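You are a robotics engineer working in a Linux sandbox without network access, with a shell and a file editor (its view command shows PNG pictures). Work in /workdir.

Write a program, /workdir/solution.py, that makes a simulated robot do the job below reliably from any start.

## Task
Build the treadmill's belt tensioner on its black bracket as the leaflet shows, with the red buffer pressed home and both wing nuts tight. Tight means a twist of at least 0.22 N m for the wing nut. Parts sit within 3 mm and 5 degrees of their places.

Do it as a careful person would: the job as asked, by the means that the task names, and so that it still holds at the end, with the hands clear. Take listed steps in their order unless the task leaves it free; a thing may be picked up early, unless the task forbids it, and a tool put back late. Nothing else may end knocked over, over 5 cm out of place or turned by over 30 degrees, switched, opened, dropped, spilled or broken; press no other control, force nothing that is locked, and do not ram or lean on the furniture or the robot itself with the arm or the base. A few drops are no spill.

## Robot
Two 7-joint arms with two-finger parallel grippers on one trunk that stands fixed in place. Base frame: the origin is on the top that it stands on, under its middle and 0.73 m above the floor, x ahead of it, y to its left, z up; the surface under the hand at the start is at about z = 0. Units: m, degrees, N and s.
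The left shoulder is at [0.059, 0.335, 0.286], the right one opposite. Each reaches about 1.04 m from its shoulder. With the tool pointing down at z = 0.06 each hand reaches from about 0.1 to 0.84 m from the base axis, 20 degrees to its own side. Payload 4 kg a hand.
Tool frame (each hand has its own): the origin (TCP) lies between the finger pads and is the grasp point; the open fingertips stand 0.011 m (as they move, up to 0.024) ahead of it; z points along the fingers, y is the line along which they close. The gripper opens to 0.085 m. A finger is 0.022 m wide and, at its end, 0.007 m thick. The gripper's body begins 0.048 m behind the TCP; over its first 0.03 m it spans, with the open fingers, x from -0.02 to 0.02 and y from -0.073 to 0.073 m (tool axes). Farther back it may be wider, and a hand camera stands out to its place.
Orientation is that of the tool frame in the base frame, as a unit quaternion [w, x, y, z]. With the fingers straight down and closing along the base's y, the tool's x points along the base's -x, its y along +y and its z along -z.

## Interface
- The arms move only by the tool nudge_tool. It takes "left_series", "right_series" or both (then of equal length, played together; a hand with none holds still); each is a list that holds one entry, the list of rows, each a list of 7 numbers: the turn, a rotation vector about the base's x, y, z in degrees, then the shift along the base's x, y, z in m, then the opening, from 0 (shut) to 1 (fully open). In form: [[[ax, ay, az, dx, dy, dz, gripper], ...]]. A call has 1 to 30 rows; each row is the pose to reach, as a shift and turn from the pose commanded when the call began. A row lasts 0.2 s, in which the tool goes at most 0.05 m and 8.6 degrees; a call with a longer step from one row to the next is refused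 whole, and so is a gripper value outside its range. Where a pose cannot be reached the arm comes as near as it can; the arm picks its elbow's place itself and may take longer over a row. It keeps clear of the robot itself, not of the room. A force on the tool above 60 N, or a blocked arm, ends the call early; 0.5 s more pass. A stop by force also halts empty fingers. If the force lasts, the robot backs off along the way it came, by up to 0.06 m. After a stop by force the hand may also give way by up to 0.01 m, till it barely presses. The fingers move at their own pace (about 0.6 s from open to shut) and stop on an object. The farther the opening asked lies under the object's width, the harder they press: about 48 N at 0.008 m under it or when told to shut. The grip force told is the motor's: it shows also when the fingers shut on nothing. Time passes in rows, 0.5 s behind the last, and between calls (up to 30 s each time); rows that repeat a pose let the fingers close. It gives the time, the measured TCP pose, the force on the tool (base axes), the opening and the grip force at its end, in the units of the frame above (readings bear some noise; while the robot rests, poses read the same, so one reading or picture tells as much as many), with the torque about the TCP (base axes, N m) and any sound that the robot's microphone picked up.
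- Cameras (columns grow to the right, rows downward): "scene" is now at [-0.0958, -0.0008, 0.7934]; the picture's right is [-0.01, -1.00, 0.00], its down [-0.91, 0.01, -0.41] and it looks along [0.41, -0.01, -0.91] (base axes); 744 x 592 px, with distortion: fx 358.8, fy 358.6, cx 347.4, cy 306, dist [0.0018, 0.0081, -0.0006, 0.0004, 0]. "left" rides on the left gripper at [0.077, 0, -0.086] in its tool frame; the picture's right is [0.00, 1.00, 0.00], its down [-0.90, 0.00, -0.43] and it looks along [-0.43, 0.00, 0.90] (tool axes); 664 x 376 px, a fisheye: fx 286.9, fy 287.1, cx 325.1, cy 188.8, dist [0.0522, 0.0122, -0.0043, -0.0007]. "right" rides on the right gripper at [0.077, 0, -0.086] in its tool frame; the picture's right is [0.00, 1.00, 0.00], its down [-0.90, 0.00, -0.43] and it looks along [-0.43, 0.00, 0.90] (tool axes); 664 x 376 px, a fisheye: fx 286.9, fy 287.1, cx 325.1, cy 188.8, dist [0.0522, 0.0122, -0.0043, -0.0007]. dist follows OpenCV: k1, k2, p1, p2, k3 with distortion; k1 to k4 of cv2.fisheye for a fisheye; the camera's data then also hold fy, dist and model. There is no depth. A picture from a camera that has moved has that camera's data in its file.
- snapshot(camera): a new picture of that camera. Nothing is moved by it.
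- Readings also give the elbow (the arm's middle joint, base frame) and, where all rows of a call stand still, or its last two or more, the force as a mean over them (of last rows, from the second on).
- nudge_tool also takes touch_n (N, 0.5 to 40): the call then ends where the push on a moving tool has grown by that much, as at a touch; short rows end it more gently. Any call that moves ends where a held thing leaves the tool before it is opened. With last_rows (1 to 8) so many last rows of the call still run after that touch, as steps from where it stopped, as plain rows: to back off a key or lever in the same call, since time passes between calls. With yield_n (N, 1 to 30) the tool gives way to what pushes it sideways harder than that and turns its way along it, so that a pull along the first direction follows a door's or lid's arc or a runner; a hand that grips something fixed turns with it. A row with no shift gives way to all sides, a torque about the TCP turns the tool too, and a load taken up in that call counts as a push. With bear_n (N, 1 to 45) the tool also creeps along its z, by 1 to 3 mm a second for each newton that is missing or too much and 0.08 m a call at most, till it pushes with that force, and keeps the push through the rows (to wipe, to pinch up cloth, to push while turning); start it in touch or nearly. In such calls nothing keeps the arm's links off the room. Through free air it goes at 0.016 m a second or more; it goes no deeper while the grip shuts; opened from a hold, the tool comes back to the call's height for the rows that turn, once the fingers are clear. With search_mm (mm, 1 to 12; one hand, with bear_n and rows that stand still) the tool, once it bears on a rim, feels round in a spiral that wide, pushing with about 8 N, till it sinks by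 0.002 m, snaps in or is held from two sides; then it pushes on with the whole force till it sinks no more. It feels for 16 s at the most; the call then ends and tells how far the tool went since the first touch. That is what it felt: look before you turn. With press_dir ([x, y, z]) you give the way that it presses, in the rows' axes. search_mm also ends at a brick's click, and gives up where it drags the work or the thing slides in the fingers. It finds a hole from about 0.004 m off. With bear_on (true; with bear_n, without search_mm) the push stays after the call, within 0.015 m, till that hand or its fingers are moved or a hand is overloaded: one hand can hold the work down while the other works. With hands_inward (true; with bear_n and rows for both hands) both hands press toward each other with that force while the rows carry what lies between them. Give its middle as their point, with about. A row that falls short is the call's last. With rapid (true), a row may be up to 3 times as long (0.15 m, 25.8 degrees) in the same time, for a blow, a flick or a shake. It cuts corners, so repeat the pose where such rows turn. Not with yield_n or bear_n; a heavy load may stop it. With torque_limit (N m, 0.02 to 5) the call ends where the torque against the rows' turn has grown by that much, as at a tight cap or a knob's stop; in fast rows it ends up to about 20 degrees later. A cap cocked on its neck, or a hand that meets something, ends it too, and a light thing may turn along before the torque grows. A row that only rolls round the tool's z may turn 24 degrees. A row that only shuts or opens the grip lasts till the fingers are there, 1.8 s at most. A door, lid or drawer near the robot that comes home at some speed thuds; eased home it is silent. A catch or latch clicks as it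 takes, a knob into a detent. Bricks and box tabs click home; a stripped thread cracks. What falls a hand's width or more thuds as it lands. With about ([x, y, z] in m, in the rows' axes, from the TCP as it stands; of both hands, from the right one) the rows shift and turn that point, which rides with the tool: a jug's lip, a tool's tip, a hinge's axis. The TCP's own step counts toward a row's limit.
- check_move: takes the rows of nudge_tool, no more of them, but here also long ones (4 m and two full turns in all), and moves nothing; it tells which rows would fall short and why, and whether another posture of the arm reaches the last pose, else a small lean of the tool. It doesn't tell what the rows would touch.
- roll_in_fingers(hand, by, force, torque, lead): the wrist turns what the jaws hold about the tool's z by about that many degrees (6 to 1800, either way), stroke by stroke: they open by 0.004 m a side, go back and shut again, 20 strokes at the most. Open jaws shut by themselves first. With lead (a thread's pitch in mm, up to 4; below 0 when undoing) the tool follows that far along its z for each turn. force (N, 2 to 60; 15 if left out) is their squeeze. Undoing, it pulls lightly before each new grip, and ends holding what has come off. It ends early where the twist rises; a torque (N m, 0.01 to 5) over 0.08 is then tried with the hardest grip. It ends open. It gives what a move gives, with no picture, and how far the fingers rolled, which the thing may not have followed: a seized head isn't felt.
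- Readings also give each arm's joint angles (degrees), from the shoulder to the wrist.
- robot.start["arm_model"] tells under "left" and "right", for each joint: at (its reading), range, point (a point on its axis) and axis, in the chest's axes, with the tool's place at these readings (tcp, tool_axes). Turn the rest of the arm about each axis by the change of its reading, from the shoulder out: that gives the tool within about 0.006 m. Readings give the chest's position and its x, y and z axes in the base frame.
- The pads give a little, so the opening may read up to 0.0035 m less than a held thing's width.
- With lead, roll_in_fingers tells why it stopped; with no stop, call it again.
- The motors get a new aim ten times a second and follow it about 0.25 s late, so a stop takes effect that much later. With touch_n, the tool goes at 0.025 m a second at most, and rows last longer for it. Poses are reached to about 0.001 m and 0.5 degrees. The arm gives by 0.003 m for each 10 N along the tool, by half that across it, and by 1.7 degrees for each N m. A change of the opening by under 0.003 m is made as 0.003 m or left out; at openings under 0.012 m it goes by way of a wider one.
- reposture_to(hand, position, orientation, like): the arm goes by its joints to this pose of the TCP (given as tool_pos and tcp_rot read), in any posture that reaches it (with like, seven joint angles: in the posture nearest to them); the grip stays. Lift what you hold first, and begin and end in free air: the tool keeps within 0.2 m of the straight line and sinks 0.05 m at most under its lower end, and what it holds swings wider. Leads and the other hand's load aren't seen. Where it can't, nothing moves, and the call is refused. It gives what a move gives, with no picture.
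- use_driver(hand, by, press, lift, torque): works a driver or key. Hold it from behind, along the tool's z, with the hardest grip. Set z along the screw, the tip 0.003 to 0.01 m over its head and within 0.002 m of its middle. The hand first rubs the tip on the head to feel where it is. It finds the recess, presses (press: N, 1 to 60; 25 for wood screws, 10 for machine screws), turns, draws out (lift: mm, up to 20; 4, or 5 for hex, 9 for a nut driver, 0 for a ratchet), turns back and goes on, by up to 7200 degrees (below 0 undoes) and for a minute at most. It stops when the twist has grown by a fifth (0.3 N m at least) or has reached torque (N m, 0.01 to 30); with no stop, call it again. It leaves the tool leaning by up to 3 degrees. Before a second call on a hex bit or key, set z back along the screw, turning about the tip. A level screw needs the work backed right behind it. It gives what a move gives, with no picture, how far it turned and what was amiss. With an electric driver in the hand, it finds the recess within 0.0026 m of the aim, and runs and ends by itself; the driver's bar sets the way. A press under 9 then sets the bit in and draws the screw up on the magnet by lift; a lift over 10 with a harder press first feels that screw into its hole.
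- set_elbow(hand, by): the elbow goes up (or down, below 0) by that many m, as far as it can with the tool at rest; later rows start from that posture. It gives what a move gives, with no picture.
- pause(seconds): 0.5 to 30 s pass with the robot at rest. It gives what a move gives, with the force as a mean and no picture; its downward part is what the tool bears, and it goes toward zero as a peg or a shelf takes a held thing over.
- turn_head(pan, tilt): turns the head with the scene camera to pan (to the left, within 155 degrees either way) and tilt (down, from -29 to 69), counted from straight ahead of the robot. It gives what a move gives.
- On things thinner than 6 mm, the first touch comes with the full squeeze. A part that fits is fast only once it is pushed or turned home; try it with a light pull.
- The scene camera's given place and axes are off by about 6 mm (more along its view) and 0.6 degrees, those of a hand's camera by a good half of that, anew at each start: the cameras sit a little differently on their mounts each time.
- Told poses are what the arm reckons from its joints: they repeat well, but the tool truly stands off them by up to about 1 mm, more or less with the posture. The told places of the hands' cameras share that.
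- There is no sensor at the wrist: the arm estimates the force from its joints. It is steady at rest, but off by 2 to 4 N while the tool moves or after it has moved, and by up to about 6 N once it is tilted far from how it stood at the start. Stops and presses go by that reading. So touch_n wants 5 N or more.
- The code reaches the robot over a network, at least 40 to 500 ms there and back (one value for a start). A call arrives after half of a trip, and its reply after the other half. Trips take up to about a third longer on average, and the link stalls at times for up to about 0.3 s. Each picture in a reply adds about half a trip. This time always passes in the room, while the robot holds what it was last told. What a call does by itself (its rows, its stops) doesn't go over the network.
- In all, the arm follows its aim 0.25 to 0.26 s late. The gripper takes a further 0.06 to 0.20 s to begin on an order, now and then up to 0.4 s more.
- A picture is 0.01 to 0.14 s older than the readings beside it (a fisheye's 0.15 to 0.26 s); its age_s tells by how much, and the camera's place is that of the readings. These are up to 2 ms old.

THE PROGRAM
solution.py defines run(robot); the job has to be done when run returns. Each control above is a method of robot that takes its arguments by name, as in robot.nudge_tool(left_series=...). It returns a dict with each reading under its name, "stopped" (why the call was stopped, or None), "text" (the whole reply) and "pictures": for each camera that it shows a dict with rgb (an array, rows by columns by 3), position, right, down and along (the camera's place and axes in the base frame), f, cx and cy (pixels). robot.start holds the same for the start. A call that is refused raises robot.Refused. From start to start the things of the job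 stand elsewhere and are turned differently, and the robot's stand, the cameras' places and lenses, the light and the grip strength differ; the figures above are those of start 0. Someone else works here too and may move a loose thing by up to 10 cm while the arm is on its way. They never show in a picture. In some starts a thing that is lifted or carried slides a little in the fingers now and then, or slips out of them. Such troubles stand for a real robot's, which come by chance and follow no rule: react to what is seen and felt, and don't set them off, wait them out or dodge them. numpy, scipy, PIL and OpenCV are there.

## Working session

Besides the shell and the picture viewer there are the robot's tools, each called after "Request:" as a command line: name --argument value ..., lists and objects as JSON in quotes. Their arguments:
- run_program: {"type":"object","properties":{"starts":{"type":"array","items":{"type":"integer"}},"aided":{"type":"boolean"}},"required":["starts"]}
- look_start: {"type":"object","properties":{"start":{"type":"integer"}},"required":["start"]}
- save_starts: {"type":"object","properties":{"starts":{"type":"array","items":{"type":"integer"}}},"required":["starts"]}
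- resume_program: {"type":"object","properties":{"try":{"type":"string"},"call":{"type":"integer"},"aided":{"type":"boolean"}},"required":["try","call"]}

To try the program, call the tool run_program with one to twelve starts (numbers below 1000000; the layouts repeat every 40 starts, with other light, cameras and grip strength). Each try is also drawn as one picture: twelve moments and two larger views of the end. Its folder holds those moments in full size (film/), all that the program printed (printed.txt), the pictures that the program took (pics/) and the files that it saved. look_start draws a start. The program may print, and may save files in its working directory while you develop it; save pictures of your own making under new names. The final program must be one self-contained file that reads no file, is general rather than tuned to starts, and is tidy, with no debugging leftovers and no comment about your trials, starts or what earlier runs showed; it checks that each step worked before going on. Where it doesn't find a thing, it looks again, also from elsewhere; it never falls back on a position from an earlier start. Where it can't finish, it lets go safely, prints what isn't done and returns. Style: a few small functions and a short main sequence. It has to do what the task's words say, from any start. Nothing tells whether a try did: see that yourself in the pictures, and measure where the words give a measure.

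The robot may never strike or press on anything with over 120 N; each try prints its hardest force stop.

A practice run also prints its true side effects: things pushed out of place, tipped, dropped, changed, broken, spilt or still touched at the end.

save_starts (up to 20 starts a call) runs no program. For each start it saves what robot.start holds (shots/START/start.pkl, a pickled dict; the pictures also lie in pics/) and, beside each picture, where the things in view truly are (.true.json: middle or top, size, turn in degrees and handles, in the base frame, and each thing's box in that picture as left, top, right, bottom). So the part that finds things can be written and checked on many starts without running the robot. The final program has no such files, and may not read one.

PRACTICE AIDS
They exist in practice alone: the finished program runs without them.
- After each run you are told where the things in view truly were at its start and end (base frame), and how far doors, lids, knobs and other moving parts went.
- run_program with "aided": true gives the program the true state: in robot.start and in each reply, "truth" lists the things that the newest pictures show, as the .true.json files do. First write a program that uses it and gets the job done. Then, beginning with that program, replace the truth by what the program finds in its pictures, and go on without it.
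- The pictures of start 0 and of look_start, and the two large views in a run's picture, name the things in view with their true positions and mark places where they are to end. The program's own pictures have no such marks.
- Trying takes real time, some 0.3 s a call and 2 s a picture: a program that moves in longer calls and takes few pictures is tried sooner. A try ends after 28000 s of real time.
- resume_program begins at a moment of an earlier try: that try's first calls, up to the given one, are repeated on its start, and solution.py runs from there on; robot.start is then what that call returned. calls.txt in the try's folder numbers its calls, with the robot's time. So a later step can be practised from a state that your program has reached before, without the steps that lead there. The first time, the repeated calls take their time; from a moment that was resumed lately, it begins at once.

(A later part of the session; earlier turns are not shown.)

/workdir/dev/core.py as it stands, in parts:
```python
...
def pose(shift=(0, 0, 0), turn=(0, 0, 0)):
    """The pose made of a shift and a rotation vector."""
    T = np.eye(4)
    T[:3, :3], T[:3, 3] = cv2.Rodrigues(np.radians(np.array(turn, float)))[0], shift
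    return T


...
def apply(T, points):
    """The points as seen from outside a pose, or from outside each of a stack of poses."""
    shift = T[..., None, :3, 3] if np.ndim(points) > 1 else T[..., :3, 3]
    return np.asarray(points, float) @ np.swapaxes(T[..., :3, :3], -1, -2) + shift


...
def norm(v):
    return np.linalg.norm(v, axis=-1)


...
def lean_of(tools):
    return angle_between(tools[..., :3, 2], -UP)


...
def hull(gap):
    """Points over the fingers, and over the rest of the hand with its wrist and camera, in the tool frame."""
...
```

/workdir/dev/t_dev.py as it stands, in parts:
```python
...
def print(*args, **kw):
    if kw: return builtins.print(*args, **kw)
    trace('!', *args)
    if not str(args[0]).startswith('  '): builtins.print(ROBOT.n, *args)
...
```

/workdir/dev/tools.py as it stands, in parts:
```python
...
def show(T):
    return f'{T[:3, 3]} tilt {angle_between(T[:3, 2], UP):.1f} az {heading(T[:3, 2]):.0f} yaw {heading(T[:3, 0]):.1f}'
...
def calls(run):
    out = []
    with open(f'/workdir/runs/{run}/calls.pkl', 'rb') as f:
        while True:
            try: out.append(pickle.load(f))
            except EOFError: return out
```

View /tmp/s.png

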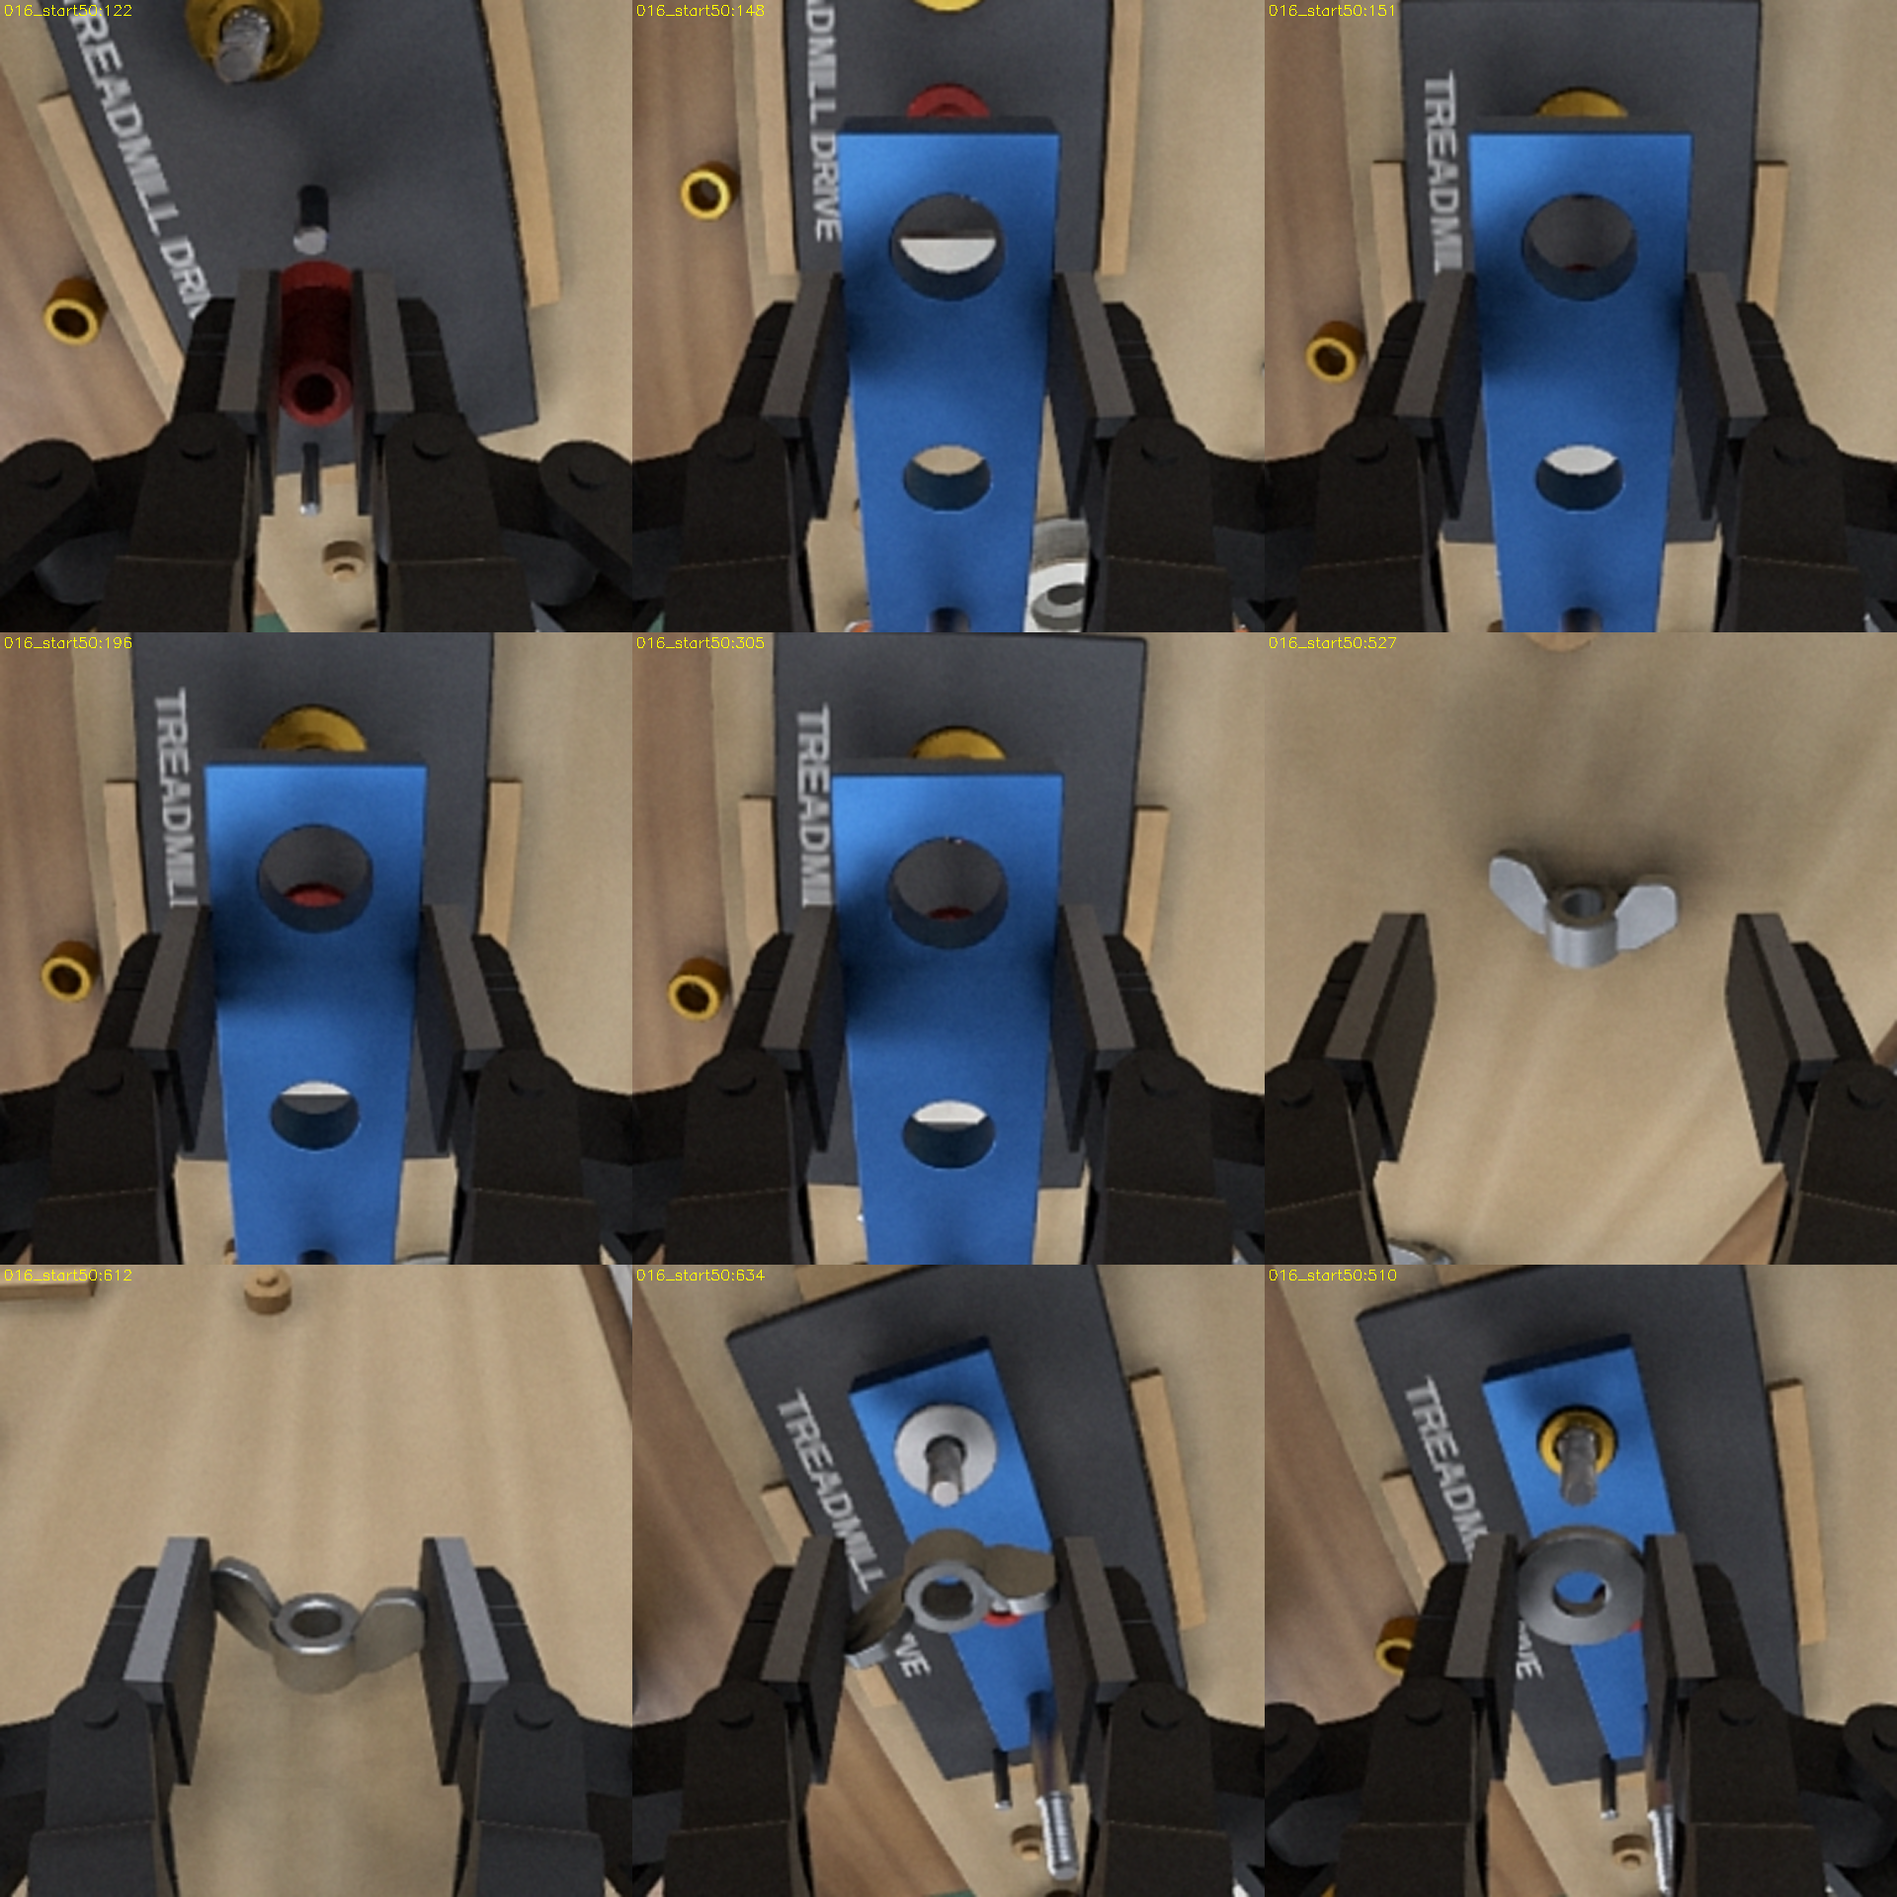

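```bash
cd /workdir && cat > dev/e14.py <<'E'
from tools import *
import re
C=calls('016_start50')
for n,(name,args,r) in enumerate(C):
    if isinstance(r,dict) and n:
        L=[l for l in r['text'].split('\n') if not re.match(r'(left|right|chest|clock|head|stopped in row|stops so|truth)',l)]
        if name=='nudge_tool' and L: print(n,str(L)[:160])
for n in (57,129,130,131,488,489,490):
    a=C[n][1]; rows=np.array(next(v for k,v in a.items() if 'series' in k)[0]); print(n,len(rows),rows[-1,5]*1000,C[n][2]['stopped'][:20],C[n][2]['clock']-C[n-1][2]['clock'])
print(C[131][2].keys())
C=calls('016_start42'); r=C[73][2]
T=pose(np.multiply(r['right_tool_pos'],1000),Rotation.from_quat(np.roll(r['right_tcp_rot'],-1)).as_rotvec(degrees=True))
P=apply(T,hull(12)[1]); d=norm(P[:,:2]-(59,335)); k=d.argmin(); print(show(T),lean_of(T),d[k],P[k],apply(T,(0,0,-309)),r['left_elbow'],r['right_elbow'],C[74][2]['text'][:300])
E
dev/py e14.py | cut -c1-420 | tail -22
```

```text
131 ['heard: snap']
57 13 -18.5 stopped in row 10 (l 2.700000000000003
129 13 -19.465995531885625 stopped in row 11 (r 2.799999999999983
130 12 -16.615173517699006 stopped in row 9 (ri 2.4000000000000057
131 17 -24.11517351658415 stopped in row 14 (r 3.4000000000000057
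488 14 -20.042106812329955 stopped in row 11 (r 2.7999999999999545
489 12 -17.519788305621866 stopped in row 11 (r 2.800000000000068
490 16 -22.819788304822985 stopped in row 14 (r 3.5
dict_keys(['stopped', 'text', 'clock', 'left_tool_pos', 'left_tcp_rot', 'left_contact_force', 'left_wrist_torque', 'left_finger_gap', 'left_finger_force', 'left_joint angles', 'left_elbow', 'right_tool_pos', 'right_tcp_rot', 'right_contact_force', 'right_wrist_torque', 'right_finger_gap', 'right_finger_force', 'right_joint angles', 'right_elbow', "right joints allow a turn about the tool's z of", 'chest position', 'c
[169.  279.9  66.2] tilt 170.0 az 49 yaw -11.6 9.968401647203917 72.313632030339 [114.15 288.23 228.55] [134.09 239.37 370.54] [0.119, 0.4459, 0.6859] [0.036, -0.0021, 0.5479] right hand would fall short: row 1 (row 1: the arm would meet the other arm; short by 0.02 m and 0.0 degrees; another posture of the arm reaches the last pose)
```

```bash
cd /workdir && wc -l src/* && cat dev/build.sh && nproc
```

```text
  105 src/a_geom.py
  120 src/b_shapes.py
   25 src/c_parts.py
  108 src/d_view.py
   90 src/e_fit.py
   72 src/f_room.py
  154 src/g_hand.py
  170 src/h_find.py
  114 src/i_plan.py
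  335 src/j_job.py
 1293 total
#!/bin/bash
cd /workdir
python3 - "$@" <<'PY'
import sys, glob
parts = [open(f).read().strip('\n') for f in sorted(glob.glob('src/*.py'))]
core = '\n\n\n'.join(parts) + '\n'
open('dev/core.py', 'w').write(core)
open('solution.py', 'w').write(core + ''.join('\n\n' + open(f'dev/{t}.py').read() for t in sys.argv[1:]))
PY
python3 -m py_compile solution.py && wc -l solution.py
2
```

```bash
cd /workdir && cat src/a_geom.py src/b_shapes.py src/c_parts.py
```

```text
"""Builds the treadmill's belt tensioner on its bracket, in the order of the leaflet.

Lengths are in mm and angles in degrees; a pose is a 4 x 4 matrix in the base frame. Parts are found by
fitting their shapes to the pictures of the hand cameras.
"""
import copy
from collections import namedtuple
from functools import cache, cached_property, reduce
from itertools import islice, pairwise, product

import cv2
import numpy as np
from scipy import ndimage
from scipy.spatial.transform import Rotation


class Trouble(Exception):
    """A step did not work out."""


# ------------------------------------------------------------------------------------------------ poses

def pose(shift=(0, 0, 0), turn=(0, 0, 0)):
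    """The pose made of a shift and a rotation vector."""
    T = np.eye(4)
    T[:3, :3], T[:3, 3] = cv2.Rodrigues(np.radians(np.array(turn, float)))[0], shift
    return T


def rot_x(angle):
    return pose(turn=(angle, 0, 0))


def rot_y(angle):
    return pose(turn=(0, angle, 0))


def rot_z(angle):
    return pose(turn=(0, 0, angle))


def lifted(T, height):
    return pose((0, 0, height)) @ T


def placed(T, position):
    """The pose turned like T that stands at the given position."""
    T = T.copy()
    T[:3, 3] = position
    return T


def apply(T, points):
    """The points as seen from outside a pose, or from outside each of a stack of poses."""
    shift = T[..., None, :3, 3] if np.ndim(points) > 1 else T[..., :3, 3]
    return np.asarray(points, float) @ np.swapaxes(T[..., :3, :3], -1, -2) + shift


def chain(*stacks):
    """All products of one pose out of each stack."""
    return reduce(lambda a, b: (a[:, None] @ b).reshape(-1, 4, 4), (np.reshape(stack, (-1, 4, 4)) for stack in stacks))


def dot(a, b):
    return (a * b).sum(-1)


def norm(v):
    return np.linalg.norm(v, axis=-1)


def unit(v):
    return v / (norm(v)[..., None] + 1e-9)


def angle_between(a, b):
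    return np.degrees(np.arccos(np.clip(dot(unit(a), unit(b)), -1, 1)))


def lean_of(tools):
    return angle_between(tools[..., :3, 2], -UP)


def turn_of(R):
    return Rotation.from_matrix(R[:3, :3]).as_rotvec(degrees=True)


def heading(v):
    return np.degrees(np.arctan2(v[1], v[0]))


def wrap(angle):
    return (angle + 180) % 360 - 180


def swing(a, b):
    """The shortest rotation vector that takes direction a to direction b."""
    return unit(np.cross(a, b)) * angle_between(a, b)


inv = np.linalg.inv
UP = np.array([0.0, 0.0, 1.0])
DOWN = rot_y(180)
SIDEWAYS = pose(turn=120 * unit(np.ones(3)))

# ----------------------------------------------------------------------------------------------- shapes

def line(a, b, spacing):
    """Points along a straight edge, and their tangents."""
    along = np.subtract(b, a, dtype=float)
    count = max(2, int(norm(along) / spacing))
    return a + (np.arange(count)[:, None] + 0.5) / count * along, np.tile(unit(along), (count, 1))


def circle(radius, z, spacing):
    angles = np.linspace(0, 2 * np.pi, max(12, int(2 * np.pi * radius / spacing)), endpoint=False)
    c, s = np.cos(angles), np.sin(angles)
    return np.c_[radius * c, radius * s, z + 0 * c], np.c_[-s, c, 0 * c]


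def joined(edges, frame=np.eye(4)):
    points, tangents = (np.vstack(part) for part in zip(*edges))
    return apply(frame, points), tangents @ frame[:3, :3].T


class Cylinder:
    def __init__(self, radius, z0, z1, x=0, y=0):
        self.radius, self.z0, self.z1, self.frame = radius, z0, z1, pose((x, y, 0))
        self.corners = joined([circle(radius, z, radius / 4) for z in (z0, z1)], self.frame)[0]

    def distance(self, points):
        p = points - self.frame[:3, 3]
        return np.maximum(norm(p[..., :2]) - self.radius, np.maximum(self.z0 - p[..., 2], p[..., 2] - self.z1))

    def span(self, points, rays):
        """How far along the rays from the points the solid begins and ends."""
        p, square = points - self.frame[:3, 3], (rays[:, :2] ** 2).sum(1) + 1e-9
        nearest = -(p[:, :2] * rays[:, :2]).sum(1) / square
        half = np.sqrt(np.maximum(nearest ** 2 - ((p[:, :2] ** 2).sum(1) - self.radius ** 2) / square, 0))
        ends = np.sort([(z - p[:, 2]) / (rays[:, 2] + 1e-9) for z in (self.z0, self.z1)], 0)
        return np.maximum(nearest - half, ends[0]), np.minimum(nearest + half, ends[1])

    def edges(self, eye, spacing):
        """Both rims, and the two lines that bound the mantle as seen from the eye."""
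        edges = [circle(self.radius, z, spacing) for z in (self.z0, self.z1)]
        x, y, _ = eye - self.frame[:3, 3]
        if np.hypot(x, y) > self.radius:
            for side in (-1, 1):
                angle = np.arctan2(y, x) + side * np.arccos(self.radius / np.hypot(x, y))
                foot = self.radius * np.array([np.cos(angle), np.sin(angle), 0])
                edges.append(line(foot + self.z0 * UP, foot + self.z1 * UP, spacing))
        return joined(edges, self.frame)


class Prism:
    """A convex outline, given counterclockwise, drawn out from z0 to z1 of a frame."""

    def __init__(self, outline, z0, z1, frame=np.eye(4)):
        self.low, self.high = (apply(frame, [(x, y, z) for x, y in outline]) for z in (z0, z1))
        self.corners = np.vstack([self.low, self.high])
        up = frame[:3, 2]
        self.normals = np.vstack([unit(np.cross(np.roll(self.low, -1, 0) - self.low, up)), -up, up])
        self.offsets = (self.normals * np.vstack([self.low, self.low[0], self.high[0]])).sum(1)
        self.lines = {}

    def distance(self, points):
        return (points @ self.normals.T - self.offsets).max(-1)

    def span(self, points, rays):
        slopes = rays @ self.normals.T + 1e-9
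        crossings = (self.offsets - points @ self.normals.T) / slopes
        return np.where(slopes < 0, crossings, -1e9).max(1), np.where(slopes > 0, crossings, 1e9).min(1)

    def edges(self, eye, spacing):
        if spacing not in self.lines:
            ends = [*zip(self.low, np.roll(self.low, -1, 0)), *zip(self.high, np.roll(self.high, -1, 0))]
            ends += zip(self.low, self.high) if len(self.low) == 4 else []
            self.lines[spacing] = joined([line(a, b, spacing) for a, b in ends])
        return self.lines[spacing]


def box(x0, x1, y0, y1, z0, z1, frame=np.eye(4)):
    return Prism([(x0, y0), (x1, y0), (x1, y1), (x0, y1)], z0, z1, frame)


class Shape:
    """Solids less their bores. Marks are circles (radius, z) on the surface; sides that mirror show no edges."""

    def __init__(self, solids, bores=(), marks=(), spacing=1.5, mirrors=False):
        self.solids, self.bores, self.marks, self.spacing, self.mirrors = solids, bores, marks, spacing, mirrors
        self.corners = np.vstack([solid.corners for solid in solids])
        self.middle = (self.corners.min(0) + self.corners.max(0)) / 2
        self.radius = norm(self.corners - self.middle).max()

    def distance(self, points):
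        return np.min([solid.distance(points) for solid in self.solids], 0)

    @cached_property
    def points(self):
        """Points spread through the whole shape."""
        lattice = np.array(list(product(*np.linspace(self.corners.min(0), self.corners.max(0), 12).T)))
        return np.vstack([self.corners[::2], lattice[self.distance(lattice) < 0.1]])

    def hides(self, points, eye):
        """Which of the points cannot be seen from the eye."""
        rays = unit(eye - points)
        hollows, through = [bore.span(points, rays) for bore in self.bores], 0
        for solid in self.solids:
            begin, end = solid.span(points, rays)
            begin, end = np.maximum(begin, 0), np.minimum(end, norm(eye - points))
            through = through + np.maximum(end - begin, 0)
            for a, b in hollows:
                through = through - np.maximum(np.minimum(end, b) - np.maximum(begin, a), 0)
        return through > 0.3

    def edges(self, eye):
        """The points of the edges that can be seen from the eye, and their tangents."""
        points, tangents = joined([solid.edges(eye, self.spacing) for solid in (*self.solids, *self.bores)]
                                  + [circle(radius, z, self.spacing) for radius, z in self.marks])
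        keep = ~self.hides(points, eye)
        for bore in self.bores:
            keep &= bore.distance(points) > -0.1
        if self.mirrors and abs(unit(eye - self.middle)[2]) > 0.5:
            keep &= (points - self.middle)[:, 2] * np.sign((eye - self.middle)[2]) > self.middle[2] - 0.1
        return points[keep], tangents[keep]
# ------------------------------------------------------------------------------------------------ parts

WING = [(7.3, 1.7), (12, 3.4), (19.6, 11.2), (19.1, 17.6), (17.2, 20), (11.6, 19.3), (7.3, 11.3)]
SHAPES = {
    "bush": Shape([Cylinder(14.7, 0, 8), Cylinder(8.8, 8, 21.6)], [Cylinder(5.5, 0, 21.6)]),
    "buffer": Shape([Cylinder(12.9, 0, 7), Cylinder(7.8, 7, 22.3)], [Cylinder(4.3, 0, 22.3)]),
    "arm": Shape([box(-20, 115, -18, 18, 0, 12), Cylinder(5, 12, 52, x=95), Cylinder(4, 52, 74, x=95)],
                 [Cylinder(9.6, 0, 12), Cylinder(8.65, 0, 12, x=50)], spacing=2.5),
    "washer": Shape([Cylinder(12, 0, 4)], [Cylinder(4.8, 0, 4)], mirrors=True),
    "nut": Shape([Cylinder(8, 0, 10)] + [Prism(WING, -1.75, 1.75, rot_z(a) @ rot_x(90)) for a in (0, 180)],
                 [Cylinder(4.5, 0, 10)], spacing=1.2),
    "spacer": Shape([Cylinder(9, 0, 12)], [Cylinder(5.7, 0, 12)], spacing=1.2),
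    "bearing": Shape([Cylinder(14.5, 0, 9)], [Cylinder(5.6, 0, 9)], list(product((7.5, 12.7), (0, 9))), mirrors=True),
    "pulley": Shape([Cylinder(27.5, 0, 2.5), Cylinder(24, 2.5, 25.5), Cylinder(27.5, 25.5, 28)],
                    [Cylinder(15.5, 0, 9), Cylinder(8, 9, 19), Cylinder(15.5, 19, 28)], spacing=2.5),
    "guide": Shape([box(-9, 9, -36, 36, 0, 62)], [Cylinder(3.4, 0, 26, y=y) for y in (-24, 24)], spacing=2.5),
    "bracket": Shape([Cylinder(5, 0, 20), Cylinder(4, 20, 43), Cylinder(4, 0, 21, x=50), box(85.5, 110.5, -15, 15, 0, 8),
                      Cylinder(3, 0, 25, x=138, y=24), Cylinder(3, 0, 25, x=138, y=-24)]),
}
PLATE = Shape([box(-40, 150, -50, 50, -8, 0)], spacing=5)
BOARD = Shape([box(-265, 375, -70, 240, -17, -8), *(box(x - 4, x + 4, 30, 70, -8, 0) for x in (-100, -200)),
               *(box(7.5, 102.5, y - 5, y + 5, -8, -2) for y in (-56, 56)),
               *(box(x - 5, x + 5, -25, 25, -8, -2) for x in (-46, 156)),
               *(Cylinder(radius, z0, z1, x, y) for x, y in ((-95, 130), (200, 130), (275, 135), (275, -30), (210, -30))
                 for radius, z0, z1 in ((8, -8, 0), (3.5, 0, 4)))], spacing=5)
```

```bash
cd /workdir && cat src/d_view.py src/e_fit.py src/f_room.py
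```

```text
# --------------------------------------------------------------------------------------------- pictures

MOUNT = pose((76.8, 0, -85.6), (0, -25.48, 0)) @ rot_z(90)
OPEN = 85.3


def fingertip(gap):
    """How far the fingertips stand ahead of the TCP."""
    return np.sqrt(57.1 ** 2 - (gap / 2 - 4.9) ** 2) - 32.7


def fingers(gap):
    """The shape of the fingers, as far as they are in their camera's way."""
    y, z = gap / 2, fingertip(gap)
    outlines = [(12, [(y - 0.5, z + 1), (y - 0.5, z - 38), (y + 9.5, z - 38), (y + 9.5, z + 1)]),
                (15, [(y + 4, z - 8), (y + 4, z - 58), (y + 34, z - 58), (y + 30, z - 44), (y + 14, z - 8)]),
                (21, [(y + 10, z - 37), (y + 1, z - 40), (5, -76), (60, -90), (y + 32, z - 50)])]
    return Shape([Prism(outline, -half, half, rot_z(a) @ SIDEWAYS) for half, outline in outlines for a in (0, 180)])


class View:
    """A picture of a hand's fisheye camera, with that hand's pose and the things that may block its sight."""

    def __init__(self, picture, gap, mount=MOUNT):
        told = pose(np.multiply(picture["position"], 1000))
        told[:3, :3] = Rotation.from_matrix(np.c_[picture["right"], picture["down"], picture["along"]]).as_matrix()
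        self.tool, self.mount = told @ inv(MOUNT), mount
        self.blockers = [(fingers(gap), self.tool)]
        self.rgb, self.balance = picture["rgb"].astype(np.float32) / 255, np.float32(1)
        self.focal = np.array([picture["f"], picture["fy"]])
        self.centre = np.array([picture["cx"], picture["cy"]]) - 0.5
        self.bend = np.r_[picture["dist"][::-1], 1]

    def from_hand(self):
        """The same picture, placed in the tool frame."""
        view = copy.copy(self)
        view.tool, view.blockers = np.eye(4), [(shape, inv(self.tool) @ T) for shape, T in self.blockers]
        return view

    def among(self, things):
        """The same picture, with more things that may block its sight."""
        view = copy.copy(self)
        view.blockers = self.blockers + list(things)
        return view

    @property
    def eye(self):
        return apply(self.tool, self.mount[:3, 3])

    def project(self, points):
        p = (points - self.eye) @ (self.tool @ self.mount)[:3, :3]
        off = norm(p[..., :2]) + 1e-9
        angle = np.minimum(np.arctan2(off, p[..., 2]), 1.5)
        return p[..., :2] * (angle * np.polyval(self.bend, angle ** 2) / off)[..., None] * self.focal + self.centre

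    def slopes(self, points):
        """By how many pixels each point moves for a mm along x, y and z."""
        return self.project(points[..., None, :] + np.eye(3)) - self.project(points)[..., None, :]

    def shows(self, points):
        pixels = self.project(points)
        seen = (pixels > 3).all(1) & (pixels < np.subtract(self.rgb.shape[1::-1], 4)).all(1)
        seen &= norm(pixels - self.centre) < 1.1 * self.focal[0]
        for shape, T in self.blockers:
            centre = apply(T, shape.middle) - self.eye
            behind = seen & (norm(np.cross(unit(points - self.eye), centre)) < shape.radius)
            if behind.any():
                seen[behind] = ~shape.hides(apply(inv(T), points[behind]), apply(inv(T), self.eye))
        return seen

    def colours(self, points):
        """The picture's colours where the points lie."""
        return cv2.remap(self.rgb, np.float32(self.project(points)[None]), None, cv2.INTER_LINEAR)[0]

    def unblocked(self):
        """Which pixels show something other than the blockers."""
        mask = np.ones(self.rgb.shape[:2], np.uint8)
        for shape, T in self.blockers:
            for solid in shape.solids:
                cv2.fillConvexPoly(mask, cv2.convexHull(np.int32(self.project(apply(T, solid.corners)) + 0.5)), 0)
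        return cv2.erode(mask, np.ones((3, 3)), borderValue=0)

    def outline(self, shape, T):
        """The edge points of a shape that should show, their pixels, and the normals to the edges there."""
        points, tangents = joined([shape.edges(apply(inv(T), self.eye))], T)
        seen = self.shows(points)
        pixels = self.project(points[seen])
        along = unit(self.project(points[seen] + 0.1 * tangents[seen]) - pixels)
        return points[seen], pixels, np.c_[-along[:, 1], along[:, 0]]

    def nearest_edges(self, pixels, normals, width):
        """How far along each normal the picture's best edge lies, and how clear it is (0 to 1)."""
        steps = np.arange(-int(2 * width) - 3, int(2 * width) + 4) / 2
        across, aside = pixels[:, None] + normals[:, None] * steps[:, None], normals[:, None, ::-1] * (-1, 1)
        profile = sum(cv2.remap(self.rgb, np.float32(across + k * aside), None, cv2.INTER_CUBIC) for k in (-1, 0, 1))
        slope, steps = norm(profile[:, 4:] + profile[:, 3:-1] - profile[:, 1:-3] - profile[:, :-4]) / 6, steps[3:-3]
        before, here, after = slope[:, :-2], slope[:, 1:-1], slope[:, 2:]
        merit = np.sqrt(here) * (here >= np.maximum(before, after)) * np.exp(-(steps / width) ** 2)
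        best = np.arange(len(pixels)), merit.argmax(1)
        fine = 0.25 * (before - after)[best] / np.minimum((before - 2 * here + after)[best], -1e-6)
        return steps[best[1]] + fine.clip(-0.5, 0.5), np.clip(here[best] / 0.1 - 0.2, 0, 1) * (merit[best] > 0)

    @cached_property
    def edge_maps(self):
        """For eight directions, how clear an edge across that direction each pixel is."""
        dx, dy = (cv2.Sobel(cv2.GaussianBlur(self.rgb, (0, 0), 0.7), -1, *order) / 4 for order in ((1, 0), (0, 1)))
        slopes = np.array([norm(dx * np.cos(a) + dy * np.sin(a)) for a in np.pi / 8 * np.arange(8)], np.float32)
        return np.maximum(slopes - 1.3 * np.roll(slopes, 4, 0) - 0.008, 0) / (slopes + 0.04)
# ---------------------------------------------------------------------------------------------- fitting

FREE, LEVEL = (20, 20, 2, 20, 20, 20), (20, 20, 2, 0.02, 0.02, 20)


def refine(shape, start, views, spread=FREE, widths=(4, 3, 2, 2, 1.5, 1.5)):
    """Moves a shape till its edges lie on those of the pictures; the spread says how far it may shift and turn."""
    T, moved, stiffness = start, np.zeros(6), np.diag(1 / np.square(spread))
    for width in widths:
        middle, rows = apply(T, shape.middle), []
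        for view in views:
            points, pixels, normals = view.outline(shape, T)
            if len(points):
                pull = (view.slopes(points) * normals[:, None]).sum(2)
                rows.append(np.c_[pull, np.radians(np.cross(points - middle, pull)),
                                  np.transpose(view.nearest_edges(pixels, normals, width))])
        if not rows:
            break
        slopes, offsets, clarity = (np.squeeze(part) for part in np.hsplit(np.vstack(rows), [6, 7]))
        step = np.zeros(6)
        for _ in range(4):
            weighted = slopes.T * clarity / (1 + (3 * (offsets - slopes @ step) / width) ** 2) / 2
            step = np.linalg.solve(weighted @ slopes + stiffness, weighted @ offsets - stiffness @ moved)
        T, moved = pose(middle + step[:3], step[3:]) @ pose(-middle) @ T, moved + step
    return T


def agreement(shape, T, views):
    """The share of a shape's edges that the pictures show where they should be."""
    hits = [np.zeros(5)]
    for view in views:
        _, pixels, normals = view.outline(shape, T)
        if len(pixels):
            offsets, clarity = view.nearest_edges(pixels, normals, 2)
            hits.append(np.minimum(2 * clarity, 1) * np.exp(-(offsets / 1.2) ** 2))
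    return np.concatenate(hits).mean()


class OpenFingers:
    """Edges of the open gripper that its camera sees, in the tool frame."""

    middle = MOUNT[:3, 3]
    lines = [(10.8, 50.2, 8.7, 10.1, 43.75, 9.7), (7.8, 42.65, 11.45, -4.9, 42.65, 11.45),
             (-10.6, 42.65, 6, -10.65, 42.65, -24.5), (7.5, 55.8, -10.1, 7.55, 55.8, -21.4),
             (7.9, 66.3, -33.2, 7.9, 61.1, -31.3), (17.3, 29.15, -48.95, 17.5, 23.75, -55.3),
             (10.75, 13.3, -48.15, 11.35, 7.75, -48.45), (11.35, 49.2, 1, 11.5, 49.05, -22.8),
             (11.5, 43.9, 9.5, 11.6, 43.9, -22.6), (11.9, 49.8, -26.65, 11.45, 46.1, -26.1)]

    def edges(self, eye):
        return joined([line(*np.reshape(ends, (2, 3)) * (1, side, 1), 1) for ends in self.lines for side in (-1, 1)])


def shift_scores(view, shape, T, shifts, maps):
    """How well the edges of a shape meet those of a picture, for each of many small shifts of its pose."""
    points, pixels, normals = view.outline(shape, T)
    if len(points) < 10:
        return np.zeros(len(shifts))
    some = np.linspace(0, len(points) - 1, min(len(points), 120)).astype(int)
    ways = np.round(np.arctan2(normals[some, 1], normals[some, 0]) * 8 / np.pi).astype(int) % 8
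    moves = np.round(shifts @ view.slopes(points.mean(0))).astype(int)
    low, high = moves.min(0), moves.max(0) + 1
    width, height = high - low
    corners = np.clip(np.round(pixels[some]).astype(int) + low + 64, 0, np.subtract(maps.shape[:0:-1], high - low))
    scores = sum(maps[way, y:y + height, x:x + width] for way, (x, y) in zip(ways, corners))
    return scores[moves[:, 1] - low[1], moves[:, 0] - low[0]] / len(some)


def scan(shape, guesses, views, reach, blur, spread=FREE, keep=5):
    """Shifts each guessed pose about within reach, refines the best ones and gives the one that agrees most."""
    step = max(0.5, max(reach) / 14)
    shifts = np.array(list(product(*(step * np.arange(-int(r / step), int(r / step) + 1) for r in reach))))
    maps = [np.pad(ndimage.gaussian_filter(view.edge_maps, (0, blur, blur)), ((0, 0), (64, 64), (64, 64)))
            for view in views]
    ranked = []
    for T in guesses:
        scores = sum(shift_scores(view, shape, T, shifts, m) for view, m in zip(views, maps))
        ranked.append((scores.max(), pose(shifts[scores.argmax()]) @ T))
    ranked.sort(key=lambda entry: -entry[0])
    fits = [refine(shape, T, views, spread, (3 * blur, 2 * blur, 3, 2, 2, 1.5, 1.5)) for _, T in ranked[:keep]]
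    return max(((T, agreement(shape, T, views)) for T in fits), key=lambda entry: entry[1])


def find_mount(views):
    """How a camera truly sits on its hand, from where it sees the open finger pads."""
    views = [view.from_hand() for view in views]
    for view in views:
        view.blockers = []
    guesses = [pose((x, 0, z)) for x in range(-9, 10, 3) for z in range(-14, 15)]
    seen, _ = scan(OpenFingers(), guesses, views, (2, 8, 0), 1, (4, 3, 4, 0.25, 0.25, 0.25))
    return inv(seen) @ MOUNT
# -------------------------------------------------------------------------------------------- free space

PLAY = 14
WALL = Shape([Prism([(247, -17), (450, -17), (450, 255), (345, 255)], -700, 800, SIDEWAYS)])
TRUNK = Shape([Cylinder(52, 0, 62), box(-120, 65, -30, 30, 0, 122), Cylinder(24, 0, 900),
               Cylinder(55, 0, 340, 59, 335), Cylinder(55, 0, 340, 59, -335)])


def plate_points(outline, levels, spacing):
    """Points over a plate of each finger, from its outline (y, z) and some levels of x."""
    rim = np.vstack([np.linspace(a, b, 2 + int(norm(np.subtract(b, a)) / spacing)) for a, b in pairwise(outline)])
    return np.array([(x, side * y, z) for x in levels for side in (-1, 1) for y, z in np.unique(rim, axis=0)])


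@cache
def hull(gap):
    """Points over the fingers, and over the rest of the hand with its wrist and camera, in the tool frame."""
    y, z = gap / 2, fingertip(gap)
    pads = plate_points([(y, z - 37), (y, z), (y + 8, z), (y + 8, z - 20)], np.linspace(-11, 11, 5), 5)
    knuckles = plate_points([(y + 14, z - 20), (y + 14, z - 32), (y + 26, z - 43), (y + 26, z - 55)], (-9, 0, 9), 6)
    links = plate_points([(0, -50), (13, -50), (y + 7, z - 39), (y + 26, z - 50), (68, -80)], (-19, 0, 19), 12)
    camera = list(product((58, 80, 102), np.linspace(-50, 50, 7), (-80, -120)))
    rings = [circle(38 if depth < 130 else 47, -depth, 15)[0] for depth in range(65, 360, 20)]
    return np.vstack([pads, knuckles]), np.vstack([links, camera, *rings])


def closing_fingers(width):
    """Points over the way that the fingers go as they close on a thing, short of the thing itself."""
    return np.vstack([hull(gap)[0] + (fingertip(width) - fingertip(gap)) * UP for gap in (width + 10, min(width + PLAY, OPEN))])


class Relief:
    """How high things stand at each place of the table, on a grid of 1 mm."""

    corner, size = np.array([-300, -950]), (1200, 1900)

    def __init__(self, things, ground=None):
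        self.heights = ground.heights.copy() if ground else np.zeros(self.size, np.float32)
        self.widened = {}
        for shape, T in things:
            for solid in shape.solids:
                cells = self.cells(apply(T, solid.corners))
                area = tuple(slice(axis.min(), axis.max() + 1) for axis in cells)
                feet = np.moveaxis(np.mgrid[area], 0, -1).reshape(-1, 2) + self.corner
                begin, end = solid.span(apply(inv(T), np.c_[feet, 0 * feet[:, 0]]), T[2:3, :3])
                tops = np.where(end > begin, end, 0).reshape(self.heights[area].shape)
                self.heights[area] = np.maximum(self.heights[area], tops)

    def cells(self, points):
        return tuple((points[..., k] - self.corner[k] + 0.5).astype(int).clip(0, self.size[k] - 1) for k in (0, 1))

    def room(self, poses, points, margin):
        """For each pose, how far its points stay above everything that stands within a margin around them."""
        if margin not in self.widened:
            disc = cv2.getStructuringElement(cv2.MORPH_ELLIPSE, (2 * margin + 1,) * 2)
            self.widened[margin] = cv2.dilate(self.heights, disc)
        points = apply(np.asarray(poses), points)
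        return (points[..., 2] - self.widened[margin][self.cells(points)]).min(-1)

    def crowding(self, tools, width):
        """For each pose of a hand that grips or lets go, a cost for being close to things; infinite if it touches."""
        near, far = closing_fingers(width), hull(width)[1]
        costs = np.where(self.room(tools, near, 2) > 0, 0, np.inf)
        free = np.isfinite(costs)
        tools = tools[free]
        costs[free] = (np.where(self.room(tools, far, 7) > 3, 0, np.inf) + 6 * (self.room(tools, far, 14) < 12)
                       + 6 * (self.room(tools, near, 4) < 0) + 2 * (self.room(tools, near, 7) < 0))
        return costs

    def is_well_clear(self, tools, points):
        """Whether the points of a hand keep a good distance, also from things that may have been moved."""
        return (self.room(tools, points, 14) > 15) & (apply(np.asarray(tools), points)[..., 2].min(-1) > 95)
```

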